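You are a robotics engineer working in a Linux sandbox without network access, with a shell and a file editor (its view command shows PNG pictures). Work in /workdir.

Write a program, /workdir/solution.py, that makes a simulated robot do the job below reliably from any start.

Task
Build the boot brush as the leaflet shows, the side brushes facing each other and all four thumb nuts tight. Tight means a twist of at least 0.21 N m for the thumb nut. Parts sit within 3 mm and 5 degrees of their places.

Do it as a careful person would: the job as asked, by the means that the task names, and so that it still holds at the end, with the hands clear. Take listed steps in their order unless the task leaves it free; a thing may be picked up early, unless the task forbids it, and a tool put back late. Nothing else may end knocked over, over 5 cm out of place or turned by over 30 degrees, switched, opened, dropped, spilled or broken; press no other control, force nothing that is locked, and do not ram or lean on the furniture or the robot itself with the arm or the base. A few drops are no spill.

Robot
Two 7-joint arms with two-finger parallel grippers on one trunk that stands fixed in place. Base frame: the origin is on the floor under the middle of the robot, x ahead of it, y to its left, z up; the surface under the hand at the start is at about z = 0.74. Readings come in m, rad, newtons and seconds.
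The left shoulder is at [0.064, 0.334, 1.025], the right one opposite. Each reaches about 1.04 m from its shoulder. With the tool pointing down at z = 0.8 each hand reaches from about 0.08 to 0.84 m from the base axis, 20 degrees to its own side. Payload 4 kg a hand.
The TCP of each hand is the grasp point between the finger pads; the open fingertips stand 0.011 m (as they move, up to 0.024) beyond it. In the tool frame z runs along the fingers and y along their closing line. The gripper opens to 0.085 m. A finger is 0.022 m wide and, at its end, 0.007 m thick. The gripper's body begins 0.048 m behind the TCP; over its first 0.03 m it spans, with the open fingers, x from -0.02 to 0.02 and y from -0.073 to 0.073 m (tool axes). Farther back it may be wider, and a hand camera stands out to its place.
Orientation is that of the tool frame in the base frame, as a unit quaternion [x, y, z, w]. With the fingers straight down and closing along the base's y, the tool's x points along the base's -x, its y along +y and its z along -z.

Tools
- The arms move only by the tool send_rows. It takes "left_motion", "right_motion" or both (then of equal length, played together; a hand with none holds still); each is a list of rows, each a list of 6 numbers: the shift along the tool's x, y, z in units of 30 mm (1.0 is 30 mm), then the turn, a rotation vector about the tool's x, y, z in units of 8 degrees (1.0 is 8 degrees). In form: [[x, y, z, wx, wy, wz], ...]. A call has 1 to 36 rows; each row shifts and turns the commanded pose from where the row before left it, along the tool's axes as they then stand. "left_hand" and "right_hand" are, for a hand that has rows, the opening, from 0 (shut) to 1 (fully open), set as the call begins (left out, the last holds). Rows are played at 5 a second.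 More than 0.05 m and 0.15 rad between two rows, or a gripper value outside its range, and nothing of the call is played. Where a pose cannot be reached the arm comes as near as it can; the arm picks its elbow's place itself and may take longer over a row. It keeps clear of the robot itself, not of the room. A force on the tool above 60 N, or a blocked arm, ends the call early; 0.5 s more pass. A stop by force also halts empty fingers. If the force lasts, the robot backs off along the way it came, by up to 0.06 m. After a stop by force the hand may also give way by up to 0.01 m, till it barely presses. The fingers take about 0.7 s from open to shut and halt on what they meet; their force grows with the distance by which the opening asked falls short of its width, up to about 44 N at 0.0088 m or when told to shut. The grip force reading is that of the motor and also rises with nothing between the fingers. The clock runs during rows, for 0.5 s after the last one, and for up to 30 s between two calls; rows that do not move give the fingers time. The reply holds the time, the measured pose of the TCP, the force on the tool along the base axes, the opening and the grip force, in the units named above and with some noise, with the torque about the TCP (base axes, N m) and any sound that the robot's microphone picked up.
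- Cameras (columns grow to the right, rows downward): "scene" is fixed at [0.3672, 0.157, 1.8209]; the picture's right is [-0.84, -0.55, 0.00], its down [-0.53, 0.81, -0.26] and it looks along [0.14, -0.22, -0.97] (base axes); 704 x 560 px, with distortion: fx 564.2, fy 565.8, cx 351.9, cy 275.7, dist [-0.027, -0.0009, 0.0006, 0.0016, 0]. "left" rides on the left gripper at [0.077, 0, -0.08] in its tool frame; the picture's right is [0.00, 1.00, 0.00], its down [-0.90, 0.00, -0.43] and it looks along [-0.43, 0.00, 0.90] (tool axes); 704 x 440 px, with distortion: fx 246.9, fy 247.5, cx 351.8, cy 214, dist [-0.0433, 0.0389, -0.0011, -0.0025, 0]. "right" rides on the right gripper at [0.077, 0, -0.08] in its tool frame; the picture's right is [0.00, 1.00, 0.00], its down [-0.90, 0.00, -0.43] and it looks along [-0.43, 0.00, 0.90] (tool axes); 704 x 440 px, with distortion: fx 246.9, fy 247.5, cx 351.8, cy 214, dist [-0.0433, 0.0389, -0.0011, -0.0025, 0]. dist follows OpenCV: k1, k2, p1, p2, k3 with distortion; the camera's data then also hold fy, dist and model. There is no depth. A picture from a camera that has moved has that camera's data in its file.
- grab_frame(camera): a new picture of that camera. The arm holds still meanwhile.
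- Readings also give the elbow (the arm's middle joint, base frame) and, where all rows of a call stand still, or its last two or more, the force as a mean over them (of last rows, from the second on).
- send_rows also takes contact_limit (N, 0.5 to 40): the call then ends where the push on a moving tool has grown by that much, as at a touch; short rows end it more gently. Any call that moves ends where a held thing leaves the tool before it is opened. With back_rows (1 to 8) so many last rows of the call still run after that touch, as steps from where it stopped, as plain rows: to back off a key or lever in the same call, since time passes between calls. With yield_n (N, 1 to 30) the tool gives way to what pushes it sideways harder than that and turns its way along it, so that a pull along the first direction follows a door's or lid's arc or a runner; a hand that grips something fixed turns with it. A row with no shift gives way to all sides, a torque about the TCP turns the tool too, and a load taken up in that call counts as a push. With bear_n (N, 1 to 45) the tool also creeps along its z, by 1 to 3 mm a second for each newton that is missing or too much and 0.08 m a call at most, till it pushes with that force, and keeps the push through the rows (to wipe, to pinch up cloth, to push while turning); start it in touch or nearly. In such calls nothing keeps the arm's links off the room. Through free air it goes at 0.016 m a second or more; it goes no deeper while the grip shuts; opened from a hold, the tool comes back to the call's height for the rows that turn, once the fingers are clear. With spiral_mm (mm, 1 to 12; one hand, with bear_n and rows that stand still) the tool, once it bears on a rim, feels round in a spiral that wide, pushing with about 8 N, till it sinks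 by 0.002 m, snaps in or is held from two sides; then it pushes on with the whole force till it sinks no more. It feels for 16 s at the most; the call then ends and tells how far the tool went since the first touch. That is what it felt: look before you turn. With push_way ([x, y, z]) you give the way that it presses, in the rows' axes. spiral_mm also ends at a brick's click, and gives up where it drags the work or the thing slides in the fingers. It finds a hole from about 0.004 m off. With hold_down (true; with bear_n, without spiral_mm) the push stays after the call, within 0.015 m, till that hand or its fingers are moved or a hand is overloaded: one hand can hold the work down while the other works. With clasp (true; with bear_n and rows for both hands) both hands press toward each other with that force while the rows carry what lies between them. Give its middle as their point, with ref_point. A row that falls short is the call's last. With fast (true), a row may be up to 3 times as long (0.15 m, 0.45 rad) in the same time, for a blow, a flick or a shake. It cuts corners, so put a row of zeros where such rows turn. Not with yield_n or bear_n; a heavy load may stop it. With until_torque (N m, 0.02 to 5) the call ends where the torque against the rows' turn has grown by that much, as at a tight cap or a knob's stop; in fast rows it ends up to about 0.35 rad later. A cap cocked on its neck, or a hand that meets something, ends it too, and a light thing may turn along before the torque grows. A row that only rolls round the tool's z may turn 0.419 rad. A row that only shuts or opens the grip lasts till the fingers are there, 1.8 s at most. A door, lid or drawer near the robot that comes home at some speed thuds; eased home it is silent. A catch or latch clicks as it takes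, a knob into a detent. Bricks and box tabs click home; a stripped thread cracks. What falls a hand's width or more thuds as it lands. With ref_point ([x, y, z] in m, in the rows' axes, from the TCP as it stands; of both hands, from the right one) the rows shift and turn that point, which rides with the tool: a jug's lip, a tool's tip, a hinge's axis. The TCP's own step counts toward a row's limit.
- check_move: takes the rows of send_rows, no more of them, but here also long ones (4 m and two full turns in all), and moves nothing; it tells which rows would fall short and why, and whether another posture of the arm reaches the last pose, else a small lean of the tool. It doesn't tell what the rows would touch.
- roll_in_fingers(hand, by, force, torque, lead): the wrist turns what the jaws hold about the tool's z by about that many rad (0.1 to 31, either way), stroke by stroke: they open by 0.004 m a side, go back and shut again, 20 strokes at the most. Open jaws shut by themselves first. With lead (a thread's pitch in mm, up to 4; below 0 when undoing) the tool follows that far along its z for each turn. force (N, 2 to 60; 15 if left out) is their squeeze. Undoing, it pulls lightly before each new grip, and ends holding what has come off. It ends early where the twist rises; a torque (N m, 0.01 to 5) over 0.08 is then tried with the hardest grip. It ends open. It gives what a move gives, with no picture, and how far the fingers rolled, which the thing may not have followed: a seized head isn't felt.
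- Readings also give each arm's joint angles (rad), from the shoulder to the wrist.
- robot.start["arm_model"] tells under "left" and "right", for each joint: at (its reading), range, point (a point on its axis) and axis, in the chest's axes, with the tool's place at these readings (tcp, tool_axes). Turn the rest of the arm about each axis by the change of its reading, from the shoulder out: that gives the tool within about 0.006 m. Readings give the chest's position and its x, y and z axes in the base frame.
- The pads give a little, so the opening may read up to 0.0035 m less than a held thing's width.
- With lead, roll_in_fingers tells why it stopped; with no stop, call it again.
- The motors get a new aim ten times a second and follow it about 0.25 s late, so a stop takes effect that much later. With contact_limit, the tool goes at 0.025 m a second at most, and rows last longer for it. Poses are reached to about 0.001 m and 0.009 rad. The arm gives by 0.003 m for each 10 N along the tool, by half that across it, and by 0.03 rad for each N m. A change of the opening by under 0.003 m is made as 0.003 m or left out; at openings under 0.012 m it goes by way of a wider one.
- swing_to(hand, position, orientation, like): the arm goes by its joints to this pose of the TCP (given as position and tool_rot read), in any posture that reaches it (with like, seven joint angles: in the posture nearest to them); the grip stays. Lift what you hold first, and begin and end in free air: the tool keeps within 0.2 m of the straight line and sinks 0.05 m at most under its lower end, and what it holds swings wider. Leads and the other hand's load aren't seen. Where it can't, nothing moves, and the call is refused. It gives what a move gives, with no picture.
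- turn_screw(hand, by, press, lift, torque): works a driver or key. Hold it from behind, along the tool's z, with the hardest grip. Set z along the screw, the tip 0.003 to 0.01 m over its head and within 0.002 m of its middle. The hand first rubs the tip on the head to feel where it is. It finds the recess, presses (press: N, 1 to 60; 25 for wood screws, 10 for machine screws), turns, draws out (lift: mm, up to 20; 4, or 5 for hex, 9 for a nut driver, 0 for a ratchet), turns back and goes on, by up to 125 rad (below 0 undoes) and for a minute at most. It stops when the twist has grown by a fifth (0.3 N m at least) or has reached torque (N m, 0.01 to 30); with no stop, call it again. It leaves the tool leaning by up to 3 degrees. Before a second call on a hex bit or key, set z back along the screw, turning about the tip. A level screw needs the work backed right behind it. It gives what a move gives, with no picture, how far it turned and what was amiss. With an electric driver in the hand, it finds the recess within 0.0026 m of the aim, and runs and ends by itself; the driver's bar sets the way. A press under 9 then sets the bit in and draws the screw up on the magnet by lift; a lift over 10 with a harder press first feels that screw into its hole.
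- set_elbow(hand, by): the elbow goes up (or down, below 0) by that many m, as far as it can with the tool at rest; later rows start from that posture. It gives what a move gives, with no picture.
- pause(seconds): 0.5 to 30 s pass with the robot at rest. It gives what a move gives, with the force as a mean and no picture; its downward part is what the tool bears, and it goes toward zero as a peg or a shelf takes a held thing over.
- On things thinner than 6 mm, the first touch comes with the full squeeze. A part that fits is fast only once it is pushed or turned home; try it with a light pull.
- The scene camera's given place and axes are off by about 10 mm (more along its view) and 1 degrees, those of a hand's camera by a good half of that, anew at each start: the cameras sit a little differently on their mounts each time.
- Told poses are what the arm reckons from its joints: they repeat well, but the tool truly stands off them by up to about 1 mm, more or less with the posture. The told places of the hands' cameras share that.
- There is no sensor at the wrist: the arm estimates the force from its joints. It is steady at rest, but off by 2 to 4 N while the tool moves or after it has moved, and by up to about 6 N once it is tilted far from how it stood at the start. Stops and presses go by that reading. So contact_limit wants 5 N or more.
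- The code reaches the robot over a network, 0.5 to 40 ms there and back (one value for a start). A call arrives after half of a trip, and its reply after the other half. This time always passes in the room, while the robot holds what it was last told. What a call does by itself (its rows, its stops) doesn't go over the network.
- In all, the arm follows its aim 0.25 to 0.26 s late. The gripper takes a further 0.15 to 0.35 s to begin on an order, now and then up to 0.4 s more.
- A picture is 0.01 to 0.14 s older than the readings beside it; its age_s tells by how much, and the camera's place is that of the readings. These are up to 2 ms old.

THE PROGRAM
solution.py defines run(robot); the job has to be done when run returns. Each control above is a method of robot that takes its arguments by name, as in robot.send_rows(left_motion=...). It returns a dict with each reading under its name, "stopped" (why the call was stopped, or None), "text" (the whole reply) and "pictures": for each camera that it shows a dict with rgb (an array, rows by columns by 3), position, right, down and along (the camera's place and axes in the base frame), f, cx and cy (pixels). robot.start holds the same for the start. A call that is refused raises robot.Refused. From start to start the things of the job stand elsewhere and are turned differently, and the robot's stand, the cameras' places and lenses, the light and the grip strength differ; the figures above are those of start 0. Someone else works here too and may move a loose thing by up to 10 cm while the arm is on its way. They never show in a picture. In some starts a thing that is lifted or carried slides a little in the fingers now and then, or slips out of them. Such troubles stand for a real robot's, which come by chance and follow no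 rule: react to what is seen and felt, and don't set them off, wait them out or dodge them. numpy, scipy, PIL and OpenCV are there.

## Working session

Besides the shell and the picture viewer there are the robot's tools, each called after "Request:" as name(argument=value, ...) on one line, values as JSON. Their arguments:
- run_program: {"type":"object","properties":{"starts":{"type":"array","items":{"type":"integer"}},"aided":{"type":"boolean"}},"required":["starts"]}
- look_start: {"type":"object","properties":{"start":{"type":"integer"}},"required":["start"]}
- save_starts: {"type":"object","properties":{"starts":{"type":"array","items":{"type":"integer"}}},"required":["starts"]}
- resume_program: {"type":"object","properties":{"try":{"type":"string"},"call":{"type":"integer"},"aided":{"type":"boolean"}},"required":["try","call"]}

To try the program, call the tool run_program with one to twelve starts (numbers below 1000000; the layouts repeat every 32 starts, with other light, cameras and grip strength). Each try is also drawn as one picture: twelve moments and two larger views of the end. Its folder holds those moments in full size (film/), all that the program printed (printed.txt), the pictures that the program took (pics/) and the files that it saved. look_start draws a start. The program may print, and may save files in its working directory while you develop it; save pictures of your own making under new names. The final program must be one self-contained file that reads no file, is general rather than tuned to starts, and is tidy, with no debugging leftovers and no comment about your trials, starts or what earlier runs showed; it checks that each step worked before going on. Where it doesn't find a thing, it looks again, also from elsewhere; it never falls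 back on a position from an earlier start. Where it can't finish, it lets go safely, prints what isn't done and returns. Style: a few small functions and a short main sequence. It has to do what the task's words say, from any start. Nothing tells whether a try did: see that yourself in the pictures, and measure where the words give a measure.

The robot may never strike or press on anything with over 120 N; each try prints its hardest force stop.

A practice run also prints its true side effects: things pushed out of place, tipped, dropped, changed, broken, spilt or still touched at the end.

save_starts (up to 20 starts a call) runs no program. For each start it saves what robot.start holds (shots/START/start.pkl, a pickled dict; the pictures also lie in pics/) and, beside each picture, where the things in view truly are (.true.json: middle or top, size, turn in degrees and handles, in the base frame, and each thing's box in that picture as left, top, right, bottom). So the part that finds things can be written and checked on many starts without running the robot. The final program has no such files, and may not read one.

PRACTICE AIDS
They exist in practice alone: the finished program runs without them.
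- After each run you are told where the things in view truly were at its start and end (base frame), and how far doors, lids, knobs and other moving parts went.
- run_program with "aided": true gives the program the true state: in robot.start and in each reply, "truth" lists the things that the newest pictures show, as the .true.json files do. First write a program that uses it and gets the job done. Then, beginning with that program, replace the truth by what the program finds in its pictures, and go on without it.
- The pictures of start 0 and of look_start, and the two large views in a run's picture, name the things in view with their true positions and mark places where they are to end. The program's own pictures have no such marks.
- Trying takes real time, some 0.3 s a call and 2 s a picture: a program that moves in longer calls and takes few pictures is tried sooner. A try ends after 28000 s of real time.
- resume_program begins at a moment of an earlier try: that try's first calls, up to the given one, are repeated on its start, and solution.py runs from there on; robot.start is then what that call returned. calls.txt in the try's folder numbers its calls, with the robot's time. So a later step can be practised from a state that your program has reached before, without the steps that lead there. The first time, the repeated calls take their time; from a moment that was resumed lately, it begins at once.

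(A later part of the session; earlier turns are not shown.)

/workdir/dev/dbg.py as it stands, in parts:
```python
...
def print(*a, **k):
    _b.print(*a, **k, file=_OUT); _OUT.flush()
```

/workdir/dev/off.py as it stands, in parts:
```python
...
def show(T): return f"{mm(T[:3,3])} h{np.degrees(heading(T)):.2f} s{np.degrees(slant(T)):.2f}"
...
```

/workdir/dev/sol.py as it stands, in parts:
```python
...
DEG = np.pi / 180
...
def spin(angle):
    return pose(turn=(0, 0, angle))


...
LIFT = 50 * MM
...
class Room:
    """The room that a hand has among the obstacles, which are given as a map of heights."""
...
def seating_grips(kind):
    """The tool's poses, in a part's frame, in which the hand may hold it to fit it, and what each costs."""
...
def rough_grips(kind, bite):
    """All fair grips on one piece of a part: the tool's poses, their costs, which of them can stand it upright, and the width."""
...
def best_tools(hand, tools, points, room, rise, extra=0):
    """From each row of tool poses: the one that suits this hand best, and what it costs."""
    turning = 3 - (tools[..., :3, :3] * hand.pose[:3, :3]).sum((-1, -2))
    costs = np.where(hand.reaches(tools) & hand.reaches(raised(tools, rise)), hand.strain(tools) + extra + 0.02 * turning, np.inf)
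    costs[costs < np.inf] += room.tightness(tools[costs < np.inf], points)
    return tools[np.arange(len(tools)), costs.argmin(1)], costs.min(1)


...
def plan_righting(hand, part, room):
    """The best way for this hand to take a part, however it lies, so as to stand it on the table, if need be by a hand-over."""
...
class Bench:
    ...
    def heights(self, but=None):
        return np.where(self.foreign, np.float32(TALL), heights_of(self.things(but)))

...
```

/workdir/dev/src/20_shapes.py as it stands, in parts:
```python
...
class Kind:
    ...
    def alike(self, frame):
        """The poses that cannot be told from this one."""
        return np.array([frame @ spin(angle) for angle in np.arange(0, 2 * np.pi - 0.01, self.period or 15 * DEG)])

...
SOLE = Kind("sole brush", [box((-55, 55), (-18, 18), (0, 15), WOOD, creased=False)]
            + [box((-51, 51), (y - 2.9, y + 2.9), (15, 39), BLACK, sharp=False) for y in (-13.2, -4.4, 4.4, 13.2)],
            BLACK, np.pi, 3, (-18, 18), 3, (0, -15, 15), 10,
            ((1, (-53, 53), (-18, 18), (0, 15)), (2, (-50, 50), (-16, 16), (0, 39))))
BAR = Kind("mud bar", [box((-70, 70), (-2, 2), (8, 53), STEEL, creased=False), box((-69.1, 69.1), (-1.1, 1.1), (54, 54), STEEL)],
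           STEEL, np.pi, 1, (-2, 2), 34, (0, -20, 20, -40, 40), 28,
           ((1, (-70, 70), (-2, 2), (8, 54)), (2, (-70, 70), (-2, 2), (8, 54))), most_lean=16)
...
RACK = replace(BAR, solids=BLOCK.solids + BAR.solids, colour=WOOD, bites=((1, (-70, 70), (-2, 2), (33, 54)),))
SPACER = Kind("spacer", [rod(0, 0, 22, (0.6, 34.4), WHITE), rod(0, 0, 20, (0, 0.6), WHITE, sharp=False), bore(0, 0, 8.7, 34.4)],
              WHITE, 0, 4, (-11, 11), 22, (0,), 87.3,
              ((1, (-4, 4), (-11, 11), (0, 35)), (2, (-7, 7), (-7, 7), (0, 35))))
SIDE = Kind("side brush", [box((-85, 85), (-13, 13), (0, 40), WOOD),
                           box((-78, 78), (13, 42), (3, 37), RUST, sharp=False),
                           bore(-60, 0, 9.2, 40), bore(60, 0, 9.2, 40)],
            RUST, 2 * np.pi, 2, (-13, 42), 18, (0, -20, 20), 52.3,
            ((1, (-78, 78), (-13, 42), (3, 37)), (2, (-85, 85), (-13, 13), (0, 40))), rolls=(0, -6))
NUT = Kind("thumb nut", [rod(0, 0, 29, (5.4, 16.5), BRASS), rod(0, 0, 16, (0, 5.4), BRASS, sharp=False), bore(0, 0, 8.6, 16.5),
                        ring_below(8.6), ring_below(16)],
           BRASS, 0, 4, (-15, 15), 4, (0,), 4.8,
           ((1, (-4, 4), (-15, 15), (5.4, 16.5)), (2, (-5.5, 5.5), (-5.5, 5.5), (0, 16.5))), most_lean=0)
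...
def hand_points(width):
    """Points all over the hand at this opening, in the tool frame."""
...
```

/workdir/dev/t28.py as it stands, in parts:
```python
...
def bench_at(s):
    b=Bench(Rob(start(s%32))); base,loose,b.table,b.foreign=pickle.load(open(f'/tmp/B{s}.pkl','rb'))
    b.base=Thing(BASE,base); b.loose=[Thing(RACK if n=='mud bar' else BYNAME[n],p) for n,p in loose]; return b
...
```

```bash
# ---------------------------------------------------------------- the bench

LOOKOUTS = [(0.5, 0.3, 0), (0.7, 0.3, 25), (0.45, 0.05, 0), (0.62, 0.05, 25), (0.42, 0.55, 0), (0.65, 0.55, 25)]
TALL = TABLE + 0.28
BASE_LOOSE = np.array([6 * MM, 6 * MM, 1 * MM, 0.1 * DEG, 0.1 * DEG, 3 * DEG])


class Bench:
    """The two hands, and what is known of the things on the table."""

    def __init__(self, robot):
        self.hands = [Hand(robot, "left"), Hand(robot, "right")]
        self.base = None
        self.fitted = {}                        # by the numbers of their seats: the parts, with their poses in the base's frame
        self.loose = []
        self.strays = []                        # parts that have to be found again, where they were known last
        self.table = np.zeros(GRID, bool)
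        self.foreign = np.zeros(GRID, bool)     # where something stands that is no part of the job

    def things(self, but=None):
        return [self.base] + carried(self.base.pose, self.fitted.values()) + [thing for thing in self.loose if thing is not but]

    def heights(self, but=None):
        return np.where(self.foreign, np.float32(TALL), heights_of(self.things(but)))

    def missing(self):
        """The kinds of which not all are accounted for, the most striking first."""
        known = [thing.kind for thing in self.things() + self.strays + [hand.load for hand in self.hands] if thing]
        return [kind for kind in (SIDE, SOLE, BLOCK if BAR in known else RACK, NUT, SPACER) if known.count(kind) < kind.count]

    def lift_out(self, part):
        """Takes a loose part off the list, and gives it; of the mud bar, its block stays."""
        self.loose.remove(part)
        if part.kind is not RACK:
            return part
        self.loose.append(Thing(BLOCK, part.pose))
        return Thing(BAR, part.pose)

    def other(self, hand):
        return self.hands[hand is self.hands[0]]

    def call(self, hand):
        """Makes room for this hand."""
        if self.base:
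            hand.skyline = self.other(hand).skyline = widened(np.maximum(self.heights() + 8 * MM, CARRY_LEVEL), 40 * MM)
        self.other(hand).park()

    def views_from(self, lookouts):
        for hand in self.hands:
            self.call(hand)
            for x, y, lean in lookouts:
                hand.travel(tool_at((x, hand.sign * y, 1.03), np.pi, (0, -lean * DEG, 0)), FULL_OPENING)
                yield hand.look()

    def views_round(self, place, height, rolls=(2.5, 1, -0.5, -2)):
        """Pictures of a place from all sides, by the hand that is nearer."""
        hand = min(self.hands, key=lambda hand: norm(hand.shoulder[:2] - place[:2]))
        self.call(hand)
        above = hand.within_reach(tool_at((max(place[0], 0.42), place[1], TABLE + height), 0))
        for roll in rolls:
            hand.travel(hand.aloft(hand.rolled(above, roll) @ pose((30 * MM, 0, 0))), FULL_OPENING)
            yield hand.look()

    def survey(self):
        """Finds the base, calibrates both cameras on it and then finds everything else."""
        views, self.loose = [], []
        self.hands[0].park()
        for lookouts in (LOOKOUTS[:2], LOOKOUTS[2:4], LOOKOUTS[4:]):
            views += self.views_from(lookouts)
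            if any(map(self.place_base, views)):
                break
        else:
            raise Setback("the base is nowhere to be seen")
        for hand in self.hands[::-1]:
            views += self.calibrate(hand)
        for kind, view in product(self.missing(), views):
            self.discover(view, kind)
        self.map_table(views)
        self.search()
        return True

    def place_base(self, view, guess=None):
        """Finds the base in this picture: near the guess if there is one, else anywhere. Tells whether it is there."""
        frame, edges = None, 0
        if guess is not None:
            others = carried(guess, self.fitted.values()) + self.loose + view.load
            frame, edges = fit_edges([view], BASE, guess, BASE_LOOSE, others=others, reaches=(9, 6, 4, 2.5, 1.5))
        if edges < 0.65:
            frame = find_base(view, self.fitted.values())
        if frame is not None:
            self.base = Thing(BASE, levelled(frame, TABLE))
        return frame is not None

    def calibrate(self, hand):
        """Finds where the camera truly sits on the hand, from pictures of the base with the wrist rolled round."""
        self.call(hand)
        above = hand.within_reach(tool_at((*self.base.middle[:2], TABLE + 0.17), 0))
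        aside = hand.within_reach(pose((-0.03, hand.sign * 0.12, 0.03)) @ above)
        views = []
        for tool, roll in [(aside, 2.5), (above, 2.5), (above, 1), (above, -0.5), (above, -2), (aside, -2)]:
            hand.travel(hand.rolled(tool, roll))
            views.append(hand.look())
        found = [(view, frame) for view, frame in zip(views, map(find_base, views)) if frame is not None]
        mount, frame, miss = fit_mount(*zip(*found)) if len(found) > 3 else (None, None, np.inf)
        if miss > 0.5:
            raise Setback(f"the {hand.side} camera could not be calibrated")
        hand.mount, self.base.pose = mount, frame
        return views

    def map_table(self, views):
        """Marks the bare table. What hides it from all sides and is no part of the job counts as tall."""
        places = np.c_[np.indices(GRID).reshape(2, -1).T * CELL + GRID_CORNER, np.full(np.prod(GRID), TABLE)]
        bare = opened(np.any([cv2.remap(view.without(), view.project(places).reshape(*GRID, 2).astype(np.float32), None,
                                        cv2.INTER_NEAREST) == BLUE for view in views], axis=0), 10 * MM)
        known = widened(heights_of(self.things()), 15 * MM) > TABLE + MM
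        self.table = ~opened(~bare & ~known, 40 * MM)
        self.foreign = opened((outline_of(bare) > 0) & ~bare & ~known, 25 * MM)

    def discover(self, view, kind):
        """Adds the upright things of this kind that the picture shows and that are not known yet."""
        for _ in range(kind.count):
            others = self.things() + view.load
            middles = blobs(view, view.without(others), kind, TABLE + kind.middle[2]) if kind in self.missing() else []
            sightings = (sight(view, kind, middle, all_headings(kind), others) for middle in middles
                         if norm(middle - view.camera[:2, 3]) < 0.4)
            found = next((sighting for sighting in sightings if sighting.sure), None)
            if not found:
                return
            self.loose.append(Thing(kind, found.pose))
            self.foreign &= widened(heights_of(self.loose[-1:]), 30 * MM) < TABLE + MM

    def observe(self, view):
        """Brings the things that stand on the table up to date with a picture."""
        for thing in [thing for thing in self.loose if thing.upright and thing.kind is not BAR]:
            others = self.things(but=thing) + view.load
            colour, seen, ground = likeness(view, view.without(others), thing.kind, thing.pose)
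            if seen > 0.5 and norm(thing.middle[:2] - view.camera[:2, 3]) < 0.3:
                sighting = sight(view, thing.kind, thing.middle, [heading(thing.pose)], others)
                if sighting.sure:
                    thing.pose = sighting.pose
                elif colour < 0.35:
                    self.loose.remove(thing)
        for kind in self.missing():
            self.discover(view, kind)

    def traces(self, views):
        table = widened(np.uint8(self.foreign | ~self.table), 10 * MM) == 0
        return [Trace(view, self.things(), table) for view in views]

    def track_down(self, stray, place):
        """Looks round this place for a part that may lie anyhow, even on a seat. Tells whether it is found."""
        kind, views = stray.kind, list(self.views_round(place, 0.15 + 0.25 * stray.kind.size[0]))
        any(self.place_base(view, self.base.pose) for view in views)
        seats = {number: self.base.pose @ seat for number, (wanted, seat) in enumerate(SEATS)
                 if wanted is kind and number not in self.fitted and all(earlier in self.fitted for earlier in range(number)
                                                                         if SEATS[earlier][0] is not kind)}
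        frame = locate(self.traces(views), kind, [stray.pose, *seats.values()], self.things())
        if frame is None:
            return False
        self.strays.remove(stray)
        for number, seat in seats.items():
            if kind.coincides(frame, seat, 2.5 * MM, 4 * DEG):
                self.fitted[number] = Thing(*SEATS[number])
                return True
        self.loose.append(Thing(kind, frame))
        return True

    def search(self):
        """Looks from one place after another till everything is accounted for."""
        for stray in list(self.strays):
            self.track_down(stray, stray.middle)
        views = []
        for lookouts in (LOOKOUTS[:2], LOOKOUTS[2:4], LOOKOUTS[4:]):
            unseen = self.views_from(lookouts)
            while (self.missing() or self.strays) and (view := next(unseen, None)):
                self.observe(view)
                views.append(view)
        self.strays += [Thing(kind, np.eye(4)) for kind in self.missing() if kind not in (RACK, BLOCK)]
        for stray in list(self.strays):
            any(self.track_down(stray, place) for place in islice(likely_places(self.traces(views), stray.kind), 2))

    def free_places(self, kind):
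        """Places on the table where a part has room all round, those near both shoulders first."""
        free = self.table & (self.heights() < TABLE + MM)
        room = cv2.distanceTransform(free.astype(np.uint8), cv2.DIST_L2, 5) * CELL - norm(kind.size[:2]) / 2
        places = np.array(list(product(np.arange(0.36, 0.8, 0.02), np.arange(-0.6, 0.61, 0.02))))
        room = room[cells(places)]
        costs = norm(places - (0.4, 0), axis=1) - 4 * np.minimum(room, 40 * MM)
        return [places[k] for k in np.argsort(costs) if room[k] > 10 * MM]


EOF
cat > dev/src/70_job.py <<'EOF'
# ---------------------------------------------------------------- bringing the base within reach

PIN_OPENING = 24 * MM
OVERSHOOT = 10 * MM


def seats_in_reach(hands, base):
    """Whether a hand that points straight down gets to every seat that needs it so."""
    for kind, seat in SEATS:
        grips, costs = seating_grips(kind)
        tools = kind.alike(pose((4 * MM, 0, 0)) @ base @ seat)[None] @ grips[costs == 0][:, None]
        if kind in (SOLE, BAR, NUT) and not any((hand.reaches(tools) & hand.reaches(raised(tools, (kind.entry + 11) * MM))).any()
                                                for hand in hands):
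            return False
    return True


def shift_for_base(bench):
    """A small shift that brings all seats within reach, over table that is as free as can be."""
    taken = widened(heights_of(bench.loose), 6 * MM) > TABLE + MM
    plate = apply(bench.base.pose, BASE.solids[0].corners)

    def cost(shift):
        swept = np.zeros(GRID, np.uint8)
        swept[cells(np.r_[plate, plate + shift + OVERSHOOT * unit(shift)])] = 1
        return norm(shift) + MM * (taken & (outline_of(swept) > 0)).sum()

    shifts = np.array(list(product(np.arange(-0.15, 0, 0.005), np.arange(-0.1, 0.101, 0.01), [0])))
    for shift in sorted(shifts, key=cost):
        if seats_in_reach(bench.hands, pose(shift) @ bench.base.pose):
            return shift + OVERSHOOT * unit(shift)
    raise Setback("the base cannot be brought within reach")


def pin_grip(bench, shift):
    """A hand and its pose round a pin that leads the base's middle along the shift, with the fingers closing that way."""
    base, room = bench.base, Room(bench.heights())
    pins = apply(base.pose, [(x * MM, y * MM, (PLATE + 3) * MM + fingertip(6 * MM)) for x, y in PINS])
    leads = unit((pins - base.middle)[:, :2]) @ unit(shift[:2])
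    tools = np.array([tool_at(pin, np.arctan2(shift[1], shift[0]) + turn) for pin in pins for turn in (np.pi / 2, -np.pi / 2)])
    costs = room.tightness(tools, hand_points(PIN_OPENING)) - 3 * np.repeat(leads, 2)
    costs = np.array([np.where(hand.reaches(tools) & hand.reaches(pose(shift) @ tools), costs + hand.strain(tools), np.inf)
                      for hand in bench.hands])
    if costs.min() == np.inf:
        raise Setback("no pin of the base is within reach")
    side, best = np.unravel_index(costs.argmin(), costs.shape)
    return bench.hands[side], tools[best]


def draw_base_near(bench):
    """Slides the base nearer by one of its pins if a seat is out of reach. Tells whether all are within reach now."""
    before = bench.base.pose
    if seats_in_reach(bench.hands, before):
        return True
    shift = shift_for_base(bench)
    hand, tool = pin_grip(bench, shift)
    bench.call(hand)
    hand.travel(hand.aloft(tool), PIN_OPENING)
    if not bench.place_base(hand.look(), before) or not is_near(before, bench.base.pose, 5 * MM, 3 * DEG):
        raise Setback("the base is not where it was")
    if hand.move(tool, contact_limit=10):
        raise Setback("the fingers did not get down round the base's pin")
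    hand.grip(0)
    hand.move(pose(shift) @ tool, stride=4 * MM)
    hand.grip(PIN_OPENING)
    hand.rise()
    bench.base.pose = pose(shift) @ before
    if not any(bench.place_base(view, bench.base.pose) for view in bench.views_round(bench.base.middle, 0.17)):
        raise Setback("the base is not to be seen after its move")
    return False


# ---------------------------------------------------------------- taking parts and putting them down

NEARBY = np.array([1.5 * MM] * 3 + [2 * DEG] * 3)


def shows(bench, view, part, others):
    """Whether the picture shows the part where it should be."""
    kind, pivot = part.kind, part.pose @ pose(part.kind.middle)
    frame, edges = fit_edges([view], kind, part.pose, NEARBY * (1, 1, 1, 1, 1, kind.period > 0), pivot, others, (4, 2.5, 1.5))
    return edges > 0.45 and kind.coincides(frame, part.pose, 4 * MM, 6 * DEG)


def confirm(bench, view, part):
    """Makes sure that a loose part is where it is thought to be."""
    bench.observe(view)
    if part in bench.loose and not shows(bench, view, part, bench.things(but=part)):
        bench.strays.append(bench.lift_out(part))
    if part not in bench.loose:
        raise Setback(f"the {part.kind.name} is not where it should be")


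def choose_plan(bench, kind, seat):
    """The best plan for the next move: to right a fallen part, to fit a part, or to stand it where it is handier."""
    def plans(planner, parts, *goal):
        rooms = [Room(bench.heights(but=part)) for part in parts]
        return cheapest(planner(hand, part, room, *goal) for part, room in zip(parts, rooms) for hand in bench.hands)

    parts = [thing for thing in bench.loose if thing.kind.name == kind.name and thing.upright]
    plan = (plans(plan_righting, [thing for thing in bench.loose if not thing.upright])
            or plans(plan_seating, parts, bench.base.pose @ seat) or plans(plan_righting, parts))
    if not plan:
        raise Setback(f"no {kind.name} is found that a hand can take")
    return plan


def approach(bench, plan):
    """Brings the open hand over the part till a picture shows it right below. Gives the plan for that place."""
    hand, part = plan.hand, plan.part
    bench.call(hand)
    hover, opening = hand.aloft(plan.hover), FULL_OPENING
    for _ in range(5):
        hand.travel(hover, opening)
        confirm(bench, hand.look(), part)
        room = Room(bench.heights(but=part))
        plan = plan_righting(hand, part, room) if plan.goal is None else plan_seating(hand, part, room, plan.goal)
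        if not plan:
            raise Setback(f"the {part.kind.name} cannot be taken as planned")
        if is_near(hand.pose, plan.hover, 7 * MM, 20 * DEG) and opening == plan.width + 2 * plan.gap:
            return plan
        hover, opening = plan.hover, plan.width + 2 * plan.gap
        hand.grip(opening)
    raise Setback(f"the {part.kind.name} does not keep still")


def take(bench, plan):
    hand = plan.hand
    hand.move(plan.hover)
    part = bench.lift_out(plan.part)
    if not hand.move(plan.pick, contact_limit=10):
        hand.seize(Thing(part.kind, inv(plan.grip)), plan.width, plan.gap)
    if not hand.load:
        hand.move(plan.hover)
        bench.strays.append(part)
        raise Setback(f"the fingers missed the {part.kind.name}")
    hand.origin = plan.pick @ hand.load.pose


def hand_over(giver, taker):
    """Passes the held part to the other hand, which takes it so that it can stand it upright."""
    kind, (frame, grip) = giver.load.kind, plan_meeting(giver, taker)
    given, taken = frame @ inv(giver.load.pose), frame @ grip
    giver.travel(given @ BACK)
    taker.travel(taken @ BACK, kind.width + 2 * PICK_GAP)
    try:
        giver.move(given, stride=20 * MM)
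        taker.move(taken @ pose((0, 0, -45 * MM)))
        if is_near(giver.pose, given, 3 * MM, 2 * DEG) and not taker.move(taken, contact_limit=10):
            taker.seize(Thing(kind, inv(grip)), kind.width, PICK_GAP)
        if not taker.load:
            raise Setback(f"the other hand missed the {kind.name}")
        giver.release(PICK_GAP)
        taker.origin = None
    finally:
        for hand in sorted((giver, taker), key=lambda hand: hand.load is not None):
            hand.move(hand.pose @ BACK, stride=20 * MM)


def resting_pose(bench, hand):
    """A free place for the held part to stand upright on, at best one from where a hand can fit it; None if there is none."""
    kind, room = hand.load.kind, Room(bench.heights())
    goal = bench.base.pose @ next(seat for number, (wanted, seat) in enumerate(SEATS) if wanted is kind and number not in bench.fitted)
    frames = np.array([[kind.resting(middle, angle) for angle in np.arange(12) * np.pi / 6] for middle in bench.free_places(kind)[:80]])
    if not len(frames) or hand.load.pose[2, 2] > -0.5:
        return None
    tools = (frames @ inv(hand.load.pose)).reshape(-1, 1, 4, 4)
    costs = best_tools(hand, tools, hand_points(hand.width + 2 * PLACE_GAP), room, LIFT)[1] + 0.0005 * np.arange(len(tools))
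    frames = frames.reshape(-1, 4, 4)[costs.argsort()[:(costs < np.inf).sum()]]
    handy = (frame for frame in frames[:120] if any(plan_seating(other, Thing(kind, frame), room, goal) for other in bench.hands))
    return next(handy, frames[0] if len(frames) else None)


def put_down(bench, hand, frame):
    """Sets the held part down in this pose, and makes sure that it stays so."""
    part, target = Thing(hand.load.kind, frame), frame @ inv(hand.load.pose)
    bench.call(hand)
    hand.travel(raised(target, 30 * MM))
    hand.move(raised(target, -10 * MM), stride=3 * MM, contact_limit=7)
    hand.release()
    hand.move(raised(hand.pose, LIFT), stride=10 * MM)
    bench.loose.append(part)
    confirm(bench, hand.look(), part)


def stand_up(bench, hand):
    """Stands the held part upright on the table; where its grip does not allow that, the other hand takes it over."""
    frame = resting_pose(bench, hand)
    if frame is None:
        hand_over(hand, bench.other(hand))
        hand = bench.other(hand)
        frame = resting_pose(bench, hand)
    if frame is None:
        raise Setback(f"there is no room to stand the {hand.load.kind.name}")
    put_down(bench, hand, frame)


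# ---------------------------------------------------------------- fitting parts

IN_HAND = np.array([1.5 * MM, 0.5 * MM, 1.5 * MM, 0.3 * DEG, 0.3 * DEG, 0.5 * DEG])
BASE_ROUGH = np.array([2.5 * MM, 2.5 * MM, 1 * MM, 0.1 * DEG, 0.1 * DEG, 0.7 * DEG])
BASE_FINE = np.array([1 * MM, 1 * MM, 0.7 * MM, 0.1 * DEG, 0.1 * DEG, 0.3 * DEG])
ON_POST = np.array([0.5 * MM, 0.5 * MM, 5 * MM, 0, 0, 0])
TWIST = 0.35
PITCH = 1.25


def check_load(view):
    """Finds how the part truly sits in the fingers; it may have slid along their faces."""
    load, frame = view.hand.load, view.load[0].pose
    if load.kind is BAR:
        frame = frame @ pose((bar_slide(view, frame), 0, 0))
    else:
        slides = [view.tool[:3, :3] @ (x * MM, 0, z * MM) for x, z in product(np.arange(-9, 9.1, 0.6), repeat=2)]
        frame, edges = fit_edges([view], load.kind, best_shift(view, load.kind, frame, slides), IN_HAND, view.tool, reaches=(2, 1.5))
        if 0 < edges < 0.4:
            raise Setback(f"the {load.kind.name} does not sit in the fingers as it should")
    load.pose = inv(view.tool) @ frame


def refit_base(bench, view, base, seat, spread, reaches):
    """The base's pose as this picture shows it, near the seat above all."""
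    others = carried(base, bench.fitted.values()) + bench.loose + view.load
    base, edges = fit_edges([view], BASE, base, spread, pose((base @ seat)[:3, 3]), others, reaches)
    if edges < 0.4:
        raise Setback("the base is not where it was")
    return base


def aim(bench, hand, base, seat, spread, reaches):
    """Fits the held part and the base to one picture. Gives the base's pose as this hand sees it from here."""
    view = hand.look()
    check_load(view)
    return refit_base(bench, view, base, seat, spread, reaches)


def press_down(hand, target):
    """Lowers the held part till it bears on something. Gives how far it stays above the target."""
    hand.move(raised(target, -10 * MM), stride=3 * MM, contact_limit=8 if hand.load.kind is NUT else 16)
    return hand.pose[2, 3] - target[2, 3]


def press_home(hand, target):
    """Lowers the held part onto its pins, posts or slots, and feels for them if it lands on top. Tells whether it went home."""
    home = min(0.55 * hand.load.kind.entry, 10) * MM
    hand.move(raised(target, (hand.load.kind.entry + 8) * MM))
    if press_down(hand, target) < home:
        return True
    if hand.load.kind is BAR:
        return False
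    hand.send([STILL] * 5, bear_n=12, spiral_mm=4, push_way=(-hand.pose[2, :3]).tolist())
    return press_down(hand, raised(hand.pose, target[2, 3] - hand.pose[2, 3])) < home


def insert(bench, plan, number):
    """Puts the held part on its seat, and makes sure that it stays there."""
    hand, base, (kind, seat) = plan.hand, bench.base.pose, SEATS[number]
    seat = min(kind.alike(seat), key=lambda frame: norm(turn_of(inv(base @ frame) @ plan.goal)))
    hand.travel(hand.aloft(raised(base @ seat @ plan.grip, (kind.entry + 30) * MM)))
    base = aim(bench, hand, base, seat, BASE_ROUGH, (5, 3, 1.5))
    bench.base.pose = levelled(base, TABLE)
    for _ in range(1 if kind is BAR else 2):
        hand.travel(raised(base @ seat @ inv(hand.load.pose), (kind.entry + 11) * MM))
        base = aim(bench, hand, base, seat, BASE_FINE, (2.5, 1.5))
        if press_home(hand, base @ seat @ inv(hand.load.pose)):
            break
    else:
        raise Setback(f"the {kind.name} does not go home")
    hand.release()
    hand.rise()
    view, part = hand.look(), Thing(kind, base @ seat)
    if not shows(bench, view, part, bench.things()):
        bench.strays.append(part)
        raise Setback(f"the {kind.name} is not seen on its seat")
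    bench.fitted[number] = Thing(kind, seat)


def nut_height(bench, hand, number):
    """Looks at a nut on its post. Gives its pose as this hand sees it, and how far it has yet to go down."""
    view, nut, seat = hand.look(), bench.fitted.pop(number), SEATS[number][1]
    bench.fitted[number] = nut
    base = refit_base(bench, view, bench.base.pose, seat, BASE_ROUGH, (5, 3, 1.5))
    others = carried(base, [part for part in bench.fitted.values() if part is not nut])
    frame, edges = max((fit_edges([view], NUT, raised(base @ seat, -share * THREAD * MM), ON_POST, others=others, reaches=(3, 1.5))
                        for share in (0, 0.5, 1)), key=lambda fit: fit[1])
    if edges < 0.45:
        bench.strays.append(Thing(NUT, base @ bench.fitted.pop(number).pose))
        raise Setback("a thumb nut is not seen on its post")
    nut.pose = raised(seat, (inv(base @ seat) @ frame)[2, 3])
    return base @ nut.pose, nut.pose[2, 3] - seat[2, 3] + THREAD * MM


def tighten(bench, number):
    """Turns a nut down its post till the twist has risen. Tells whether it has, with the nut down on the side brush."""
    nut, room = Thing(NUT, bench.base.pose @ bench.fitted[number].pose), Room(bench.heights())
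    plans = [plan for hand in bench.hands if (plan := plan_seating(hand, nut, room, raised(nut.pose, 15 * MM)))]
    if not plans:
        raise Setback("a thumb nut is out of reach")
    plan = min(plans, key=lambda plan: norm(plan.hand.pose[:3, 3] - nut.middle))
    hand = plan.hand
    bench.call(hand)
    hand.travel(raised(plan.pick, 35 * MM), NUT.width + 2 * PLACE_GAP)
    if hand.move(nut_height(bench, hand, number)[0] @ inv(nut.pose) @ plan.pick, contact_limit=10):
        raise Setback("the fingers did not get down round the thumb nut")
    for _ in range(5):
        hand.reading = hand.robot.roll_in_fingers(hand=hand.side, by=31, torque=TWIST, lead=PITCH)
        if hand.reading["stopped"]:
            break
    risen = "twist" in (hand.reading["stopped"] or "")
    hand.move(raised(hand.pose, 40 * MM))
    return nut_height(bench, hand, number)[1] < 2.5 * MM and risen


def fit_part(bench, number):
    """Makes the next move toward having a part fast on this seat. Tells whether it is."""
    kind, seat = SEATS[number]
    if number in bench.fitted:
        return kind is not NUT or tighten(bench, number)
    plan = approach(bench, choose_plan(bench, kind, seat))
    take(bench, plan)
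    if plan.goal is None:
        stand_up(bench, plan.hand)
    else:
        insert(bench, plan, number)
    return False


# ---------------------------------------------------------------- the job

TRIES = 14


def free_hands(bench):
    """Sets down whatever a hand holds: upright if its grip allows, else where it was taken."""
    for hand in bench.hands:
        if hand.pose[2, 3] < 1:
            hand.rise()
        if hand.load:
            bench.place_base(hand.look(), bench.base.pose)
            frame = resting_pose(bench, hand)
            put_down(bench, hand, hand.origin if frame is None else frame)


def recover(bench):
    """Frees the hands after a setback and looks for whatever is no longer accounted for."""
    free_hands(bench)
    bench.strays += [hand.lost for hand in bench.hands if hand.lost]
    for hand in bench.hands:
        hand.lost = None
    if bench.table.any():
        if not any(bench.place_base(view, bench.base.pose) for view in bench.views_round(bench.base.middle, 0.2)):
            any(map(bench.place_base, bench.views_from(LOOKOUTS)))
        bench.search()


def persist(bench, step, *arguments):
    """Repeats a step till it tells that it is done; after a setback, things are first put in order."""
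    in_order = True
    for _ in range(TRIES):
        try:
            if not in_order:
                recover(bench)
            in_order = True
            if step(bench, *arguments):
                return True
        except (Setback, bench.hands[0].robot.Refused) as setback:
            print(f"Setback: {setback}.")
            in_order = False
    return False


def withdraw(bench):
    """Lets go safely and takes both hands aside."""
    free_hands(bench)
    for hand in bench.hands:
        hand.park()
    return True


def run(robot):
    bench = Bench(robot)
    undone = list(range(len(SEATS)))
    if persist(bench, Bench.survey) and persist(bench, draw_base_near):
        while undone and persist(bench, fit_part, undone[0]):
            undone.pop(0)
    persist(bench, withdraw)
    print(f"Not fitted or not tight: {', '.join(SEATS[number][0].name for number in undone)}." if undone else "The boot brush is built.")
EOF
sed -i 's/^        self.lost = None  .*/&\n        self.origin = None                              # the pose in which it took that part/' dev/src/40_arm.py
bash dev/build.sh; wc -l dev/sol.py
cat > dev/t28.py <<'EOF'
from off import *
from multiprocessing import Pool
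def bench_at(s):
    b=Bench(Rob(start(s%32))); base,loose,b.table,b.foreign=pickle.load(open(f'/tmp/B{s}.pkl','rb'))
    b.base=Thing(BASE,base); b.loose=[Thing(RACK if n=='mud bar' else BYNAME[n],p) for n,p in loose]; return b
def setpose(h,T):
    h.reading=dict(h.reading); h.reading[h.side+'_position']=T[:3,3]; h.reading[h.side+'_tool_rot']=Rotation.from_matrix(T[:3,:3]).as_quat()
def fake_take(b,p):
    part=b.lift_out(p.part); h=p.hand; setpose(h,p.pick); h.reading[h.side+'_width']=p.width; h.load=Thing(part.kind,inv(p.grip)); return part
def fake_stand(b,h):
    out=''
    f=resting_pose(b,h)
    if f is None:
        t=b.other(h); fr,g=plan_meeting(h,t); out+=f"[meet leans {slant(fr@inv(h.load.pose)@DOWN)/DEG:.0f},{slant(fr@g@DOWN)/DEG:.0f} z{fr[2,3]:.2f} grip{mm(g[:3,3]).round()} {slant(g@DOWN)/DEG:.0f}]"
        t.load=Thing(h.load.kind,inv(g)); h.load=None; h=t; setpose(h,fr@g); h.reading[h.side+'_width']=h.load.kind.width; f=resting_pose(b,h)
    if f is None: h.load=None; raise Setback('no room')
    b.loose.append(Thing(h.load.kind,f)); h.load=None; return out+f"->{f[:2,3].round(2)}"
def one(s):
    b=bench_at(s); out=f'{s%32} {s}:'
    if not seats_in_reach(b.hands,b.base.pose):
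        sh=shift_for_base(b); out+=f' drag{mm(sh).round()}'; b.base.pose=pose(sh)@b.base.pose
    for n,(kind,seat) in enumerate(SEATS):
        for k in range(3):
            t0=time.time()
            try: 
                p=choose_plan(b,kind,seat)
                out+=f" {kind.name[:2]}{p.hand.side[0]}{np.degrees(slant(p.grip@DOWN)):.0f}"
                fake_take(b,p)
                if p.goal is None: out+='*'+fake_stand(b,p.hand)
            except Setback as e: out+=f' FAIL({e})'; break
            out+=(f'({time.time()-t0:.0f}s)' if time.time()-t0>3 else '')
            if p.goal is not None: b.fitted[n]=Thing(kind,seat); p.hand.load=None; break
    return out
if __name__=='__main__':
    S={}
    for d in sorted(glob.glob('/tmp/B*.pkl')): S[int(d[6:-4])%32]=int(d[6:-4])
    for r in Pool(2).imap(one,[S[k] for k in sorted(S)]): print(r,flush=True)
EOF
cd dev; export OMP_NUM_THREADS=1 OPENBLAS_NUM_THREADS=1; time python3 t28.py
```

```text
1729 dev/sol.py
1 97: drag[-15.  -0.   0.] sol0 sol0 sol0 FAIL(no mud bar is found that a hand can take) spr0 spr25 spr15 spr35 sil0 sir0 thr0 thr0*->[ 0.46 -0.16](13s) thl0 thr0 thr0
2 2: drag[-30.  48.   0.] sol0 sol0 sol0 mul0 spl15 spl15 spr0 spr25 sir0 sil0 thl0 thr0*->[0.4 0. ](15s) thl0 thr0 thr0*->[0.4 0. ](5s) thl0
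3 99: sor0 sol0 sol0 mul15 spr0 spr0 spr0 spr15 sir0 sil0 thr0 thr0 thr0 thr0*->[ 0.44 -0.02](3s) thl0
4 4: sol0 sol0 sol11*->[0.46 0.14] sol0 mul15 spl0 spl0 spr25 spr25 sir0 sil0 thr0 thr0 thr0*->[0.46 0.12](7s) thr0 thr11*->[0.46 0.12] thr0
5 101: sol0 sol0 sol11*->[0.46 0.36] sol0 mul0 spl0 spl0 spr25 spr15 sil0 sir0 thr0 thr0 thr11*->[0.38 0.  ](6s) thr0 thr11*->[0.4 0. ] thl0
6 102: sor0 sol0 FAIL(no sole brush is found that a hand can take) mul0 spr0 spr0 spr15 spr35 sir0 sir15 thr0 thr0 thr0 thr0
7 103: sor0 sol0 sol0 mul0 spr0 spr0 spr0 spr0 sir0 sir0 thr0 thr0 thr0 thr11*->[0.42 0.08](3s) thr0
8 200: drag[-75.  23.   0.] sol0 sol0 sol0 FAIL(no mud bar is found that a hand can take) spr35 spr0 spr0 spr0 sil0 sir0 thr0*->[ 0.54 -0.16](12s) thl0 thr0 thr34*->[ 0.56 -0.18] thr0 thr45*->[ 0.56 -0.18] thr0
9 201: sor0 sol0 sol0 mul15 spr0 spl15 spr0 spr15 sir0 sil0 thl0 thl0 thr0 thr0*->[0.44 0.  ](5s) thl0
10 202: drag[-34.  14.   0.] sol0 sol0 FAIL(no sole brush is found that a hand can take) mul0 spl0 spl0 spl35 spr0 sil0 sir0 thl0 thl0 thr0*->[0.4 0. ](9s) thl0 thr0
11 203: sol0 sol0 FAIL(no sole brush is found that a hand can take) mul0 spr0 spr0 spr0 spr25 sil0 sil0 thr0 thr0 thr0 thr0*->[0.44 0.  ](5s) thl0
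12 204: sol0 sol0 sol0*->[ 0.42 -0.1 ] sol0 mul15 spl0 spl0 spr0 spr25 sir0 sil0 thr0 thr0 thr0 thr22*->[ 0.4  -0.08] thl0
13 205: drag[-23.  16.   0.] sol0 sol0 sol0 mul0 spr15 spr0 spr0 spr15 sir0 sil0 thl0 thr0 thr0 thr11*->[ 0.46 -0.06] thl0
14 206: sol0 sol0 sol0 mul0 spl0 spr0 spr0 spr15 sir15 sir0 thr0 thr0 thr0 thr11*->[ 0.4  -0.02](4s) thl0
15 207: sor0 sol0 sol0 mul15 spr0 spr0 spr0 spr0 sir0 sir0 thr0 thr0 thr0 thr0
16 208: sol0 sol0 sol11*->[0.5  0.36] sol0 mul0 spr0 spr0 spr15 spr0 sil0 sir0 thr0 thr0 thr11*->[ 0.5  -0.16](5s) thl0 thr23*->[ 0.46 -0.16] thl0
17 17: drag[-23.  16.   0.] sor0 sol0 sol0 mul15 spl0 spl0 spr0 spr0 sir0 sil0 thr0 thl0 thr0 thr0
18 210: sor0 sol0 sol0 mul0 spl0 spr0 spr0 spr0 sir0 sir15 thr0 thr0 thl0*->[0.38 0.  ](12s) thr0 thl0
19 211: sol0 sol0 sol0 mul0 spl0 spl0 spr0 spr25 sil0 sil15 thr0 thr0 thr0 thr11*->[0.4 0. ](4s) thl0
20 212: sol0 sol0 FAIL(no sole brush is found that a hand can take) mul0 spl0 spr0 spr0 spr0 sir0 sil45 thr0 thr0 thr0 thr0
21 213: sol0 sol0 sol0 mul0 spl0 spl0 spr0 spr0 sir0 sil15 thr0 thr0 thr0 thr11*->[0.38 0.  ](3s) thl0
22 214: sol0 sol0 sol0 FAIL(no mud bar is found that a hand can take) spl0 spr0 spr0 spr0 sil0 sir0 thr0 thr0 thr0 thr11*->[0.42 0.14](4s) thl0
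23 23: sol0 sol0 sor22*->[ 0.5  -0.34] sor0 mul0 spr0 spr0 spr0 spl0 sil0 sir0 thr0 thr0 thr0 thr11*->[0.38 0.  ] thl0
24 216: drag[-59. -35.   0.] sor0 sol0*->[0.54 0.08] sor0 sol0*->[0.54 0.08] sor0 FAIL(no mud bar is found that a hand can take) spr0 spr0 spr0 spr0 sir15 sir0 thr0 thr0 thr0 thr23*->[0.5  0.02] thr0
25 217: sol0 sol11*->[ 0.46 -0.2 ] sol0 sol22*->[ 0.72 -0.18] sor0 mul0 spl0 spr0 spr0 spr15 sir0 sil0 thl0 thr0 thr0 thr11*->[0.4 0. ](3s) thl0
26 218: sor0 sol0 sol0 mul0 spr0 spr0 spr15 spr0 sir0 sil0 thr0 thr0 thr0*->[0.4  0.02](9s) thl0 thr0
27 219: sor0 sol0 sor22*->[0.5  0.28] sol0 mul15 spr0 spr0 spr0 spr35 sir0 sil0 thr0 thr0 thr0 thr0*->[0.44 0.  ](5s) thl0
28 220: sol0 sol0 sol0 mul0 spl0 spl0 spl15 spr25 sil0 sir15 thr0 thr0 thr0 thr34*->[0.44 0.02] thl0
29 221: sor0 sor0 sol0 mul0 spr0 spr0 spr0 spr25 sir0 sir45 thr0 thr0 thr0 thr0
30 222: drag[-15.  -0.   0.] sol0 sol0 sol0 mul0 spr0 spr0 spl25 spr0 sil0 sir0 thr0 thr0 thr0*->[ 0.46 -0.12](6s) thl0 thr11*->[ 0.5  -0.12] thl0
31 31: sol0 sol0 sol0*->[0.72 0.12] sol0 mul0 spl0 spr0 spr0 spl35 sir0 sil0 thr0 thr0 thr0 thr11*->[ 0.42 -0.16](4s) thl0
real	2m2.601s
user	3m56.137s
sys	0m2.352s
```

```bash
cd /workdir/dev; export OMP_NUM_THREADS=1 OPENBLAS_NUM_THREADS=1; cat > t50.py <<'EOF'
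from t28 import *
for k in (SOLE,BAR,RACK,SPACER,SIDE,NUT):
    for bite in k.bites:
        t0=time.time(); g,c,st,w=rough_grips(k,bite); print(k.name,bite[0],len(g),st.sum(),'leans',sorted(set(np.degrees(np.arccos(-g[st,2,2].clip(-1,1))).round())),f'{time.time()-t0:.1f}s')
for s,kind in ((102,SOLE),(202,SOLE),(203,SOLE),(212,SOLE),(97,RACK),(200,RACK),(214,RACK),(216,RACK)):
    b=bench_at(s)
    for p in [t for t in b.loose if t.kind is kind]:
        room=Room(b.heights(but=p)); o=[]
        for h in b.hands:
            g,c=seating_grips(kind if kind is SOLE else replace(kind,most_lean=56))
            for sl in (0,8,-8,16,-16):
                T=(kind.alike(p.pose)[None]@(spin(sl*DEG)@g)[:,None])
                pk,cs=best_tools(h,T,hand_points(kind.width+.016),room,LIFT)
                if (cs<np.inf).any(): o.append((h.side[0],sl,sorted(set(np.degrees(np.arccos(-g[cs<np.inf,2,2].clip(-1,1))).round().astype(int).tolist()))))
        r=[plan_righting(h,p,room) is not None for h in b.hands]
        if not any(r): print(s,kind.name,show(p.pose),o)
EOF
python3 t50.py
```

```text
sole brush 1 992 62 leans [np.float64(0.0), np.float64(11.0), np.float64(22.0), np.float64(23.0), np.float64(34.0), np.float64(56.0)] 0.1s
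sole brush 2 1164 0 leans [] 0.2s
mud bar 1 746 294 leans [np.float64(0.0), np.float64(11.0), np.float64(22.0), np.float64(23.0), np.float64(34.0), np.float64(45.0), np.float64(56.0)] 0.2s
mud bar 2 1048 0 leans [] 0.1s
mud bar 1 694 546 leans [np.float64(0.0), np.float64(11.0), np.float64(22.0), np.float64(23.0), np.float64(34.0), np.float64(45.0), np.float64(56.0)] 0.1s
spacer 1 3884 906 leans [np.float64(0.0), np.float64(11.0), np.float64(22.0), np.float64(23.0), np.float64(34.0), np.float64(45.0), np.float64(56.0)] 0.3s
spacer 2 2784 0 leans [] 0.2s
side brush 1 554 280 leans [np.float64(0.0), np.float64(11.0), np.float64(22.0), np.float64(23.0), np.float64(34.0)] 0.2s
side brush 2 734 0 leans [] 0.2s
thumb nut 1 3048 232 leans [np.float64(0.0), np.float64(11.0), np.float64(22.0), np.float64(23.0), np.float64(34.0), np.float64(45.0), np.float64(56.0)] 0.2s
thumb nut 2 2736 0 leans [] 0.2s
102 sole brush [840.4  187.17 740.  ] h69.29 s0.00 [('l', -16, [45, 55]), ('r', -8, [55]), ('r', -16, [45, 55])]
202 sole brush [837. 353. 740.] h-68.00 s0.00 [('l', 8, [25, 35, 45, 55]), ('l', 16, [25, 35, 45, 55])]
203 sole brush [817. 354. 740.] h-97.00 s0.00 [('l', -16, [25, 35, 45])]
212 sole brush [722.  30. 740.] h94.00 s0.00 [('l', 16, [55]), ('r', -16, [35, 45, 55])]
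97 mud bar [822.89 322.39 740.  ] h78.40 s0.00 [('l', -8, [35, 45, 55]), ('l', -16, [15, 25, 35, 45, 55])]
200 mud bar [873. 227. 740.] h-71.00 s0.00 [('l', 8, [35, 45, 55]), ('l', 16, [25, 35, 45, 55])]
214 mud bar [809. 229. 740.] h-106.00 s0.00 [('l', -16, [25, 35, 45])]
216 mud bar [814. 239. 740.] h-101.00 s0.00 [('l', -16, [25, 35, 45, 55]), ('r', -8, [55]), ('r', -16, [45, 55])]
```

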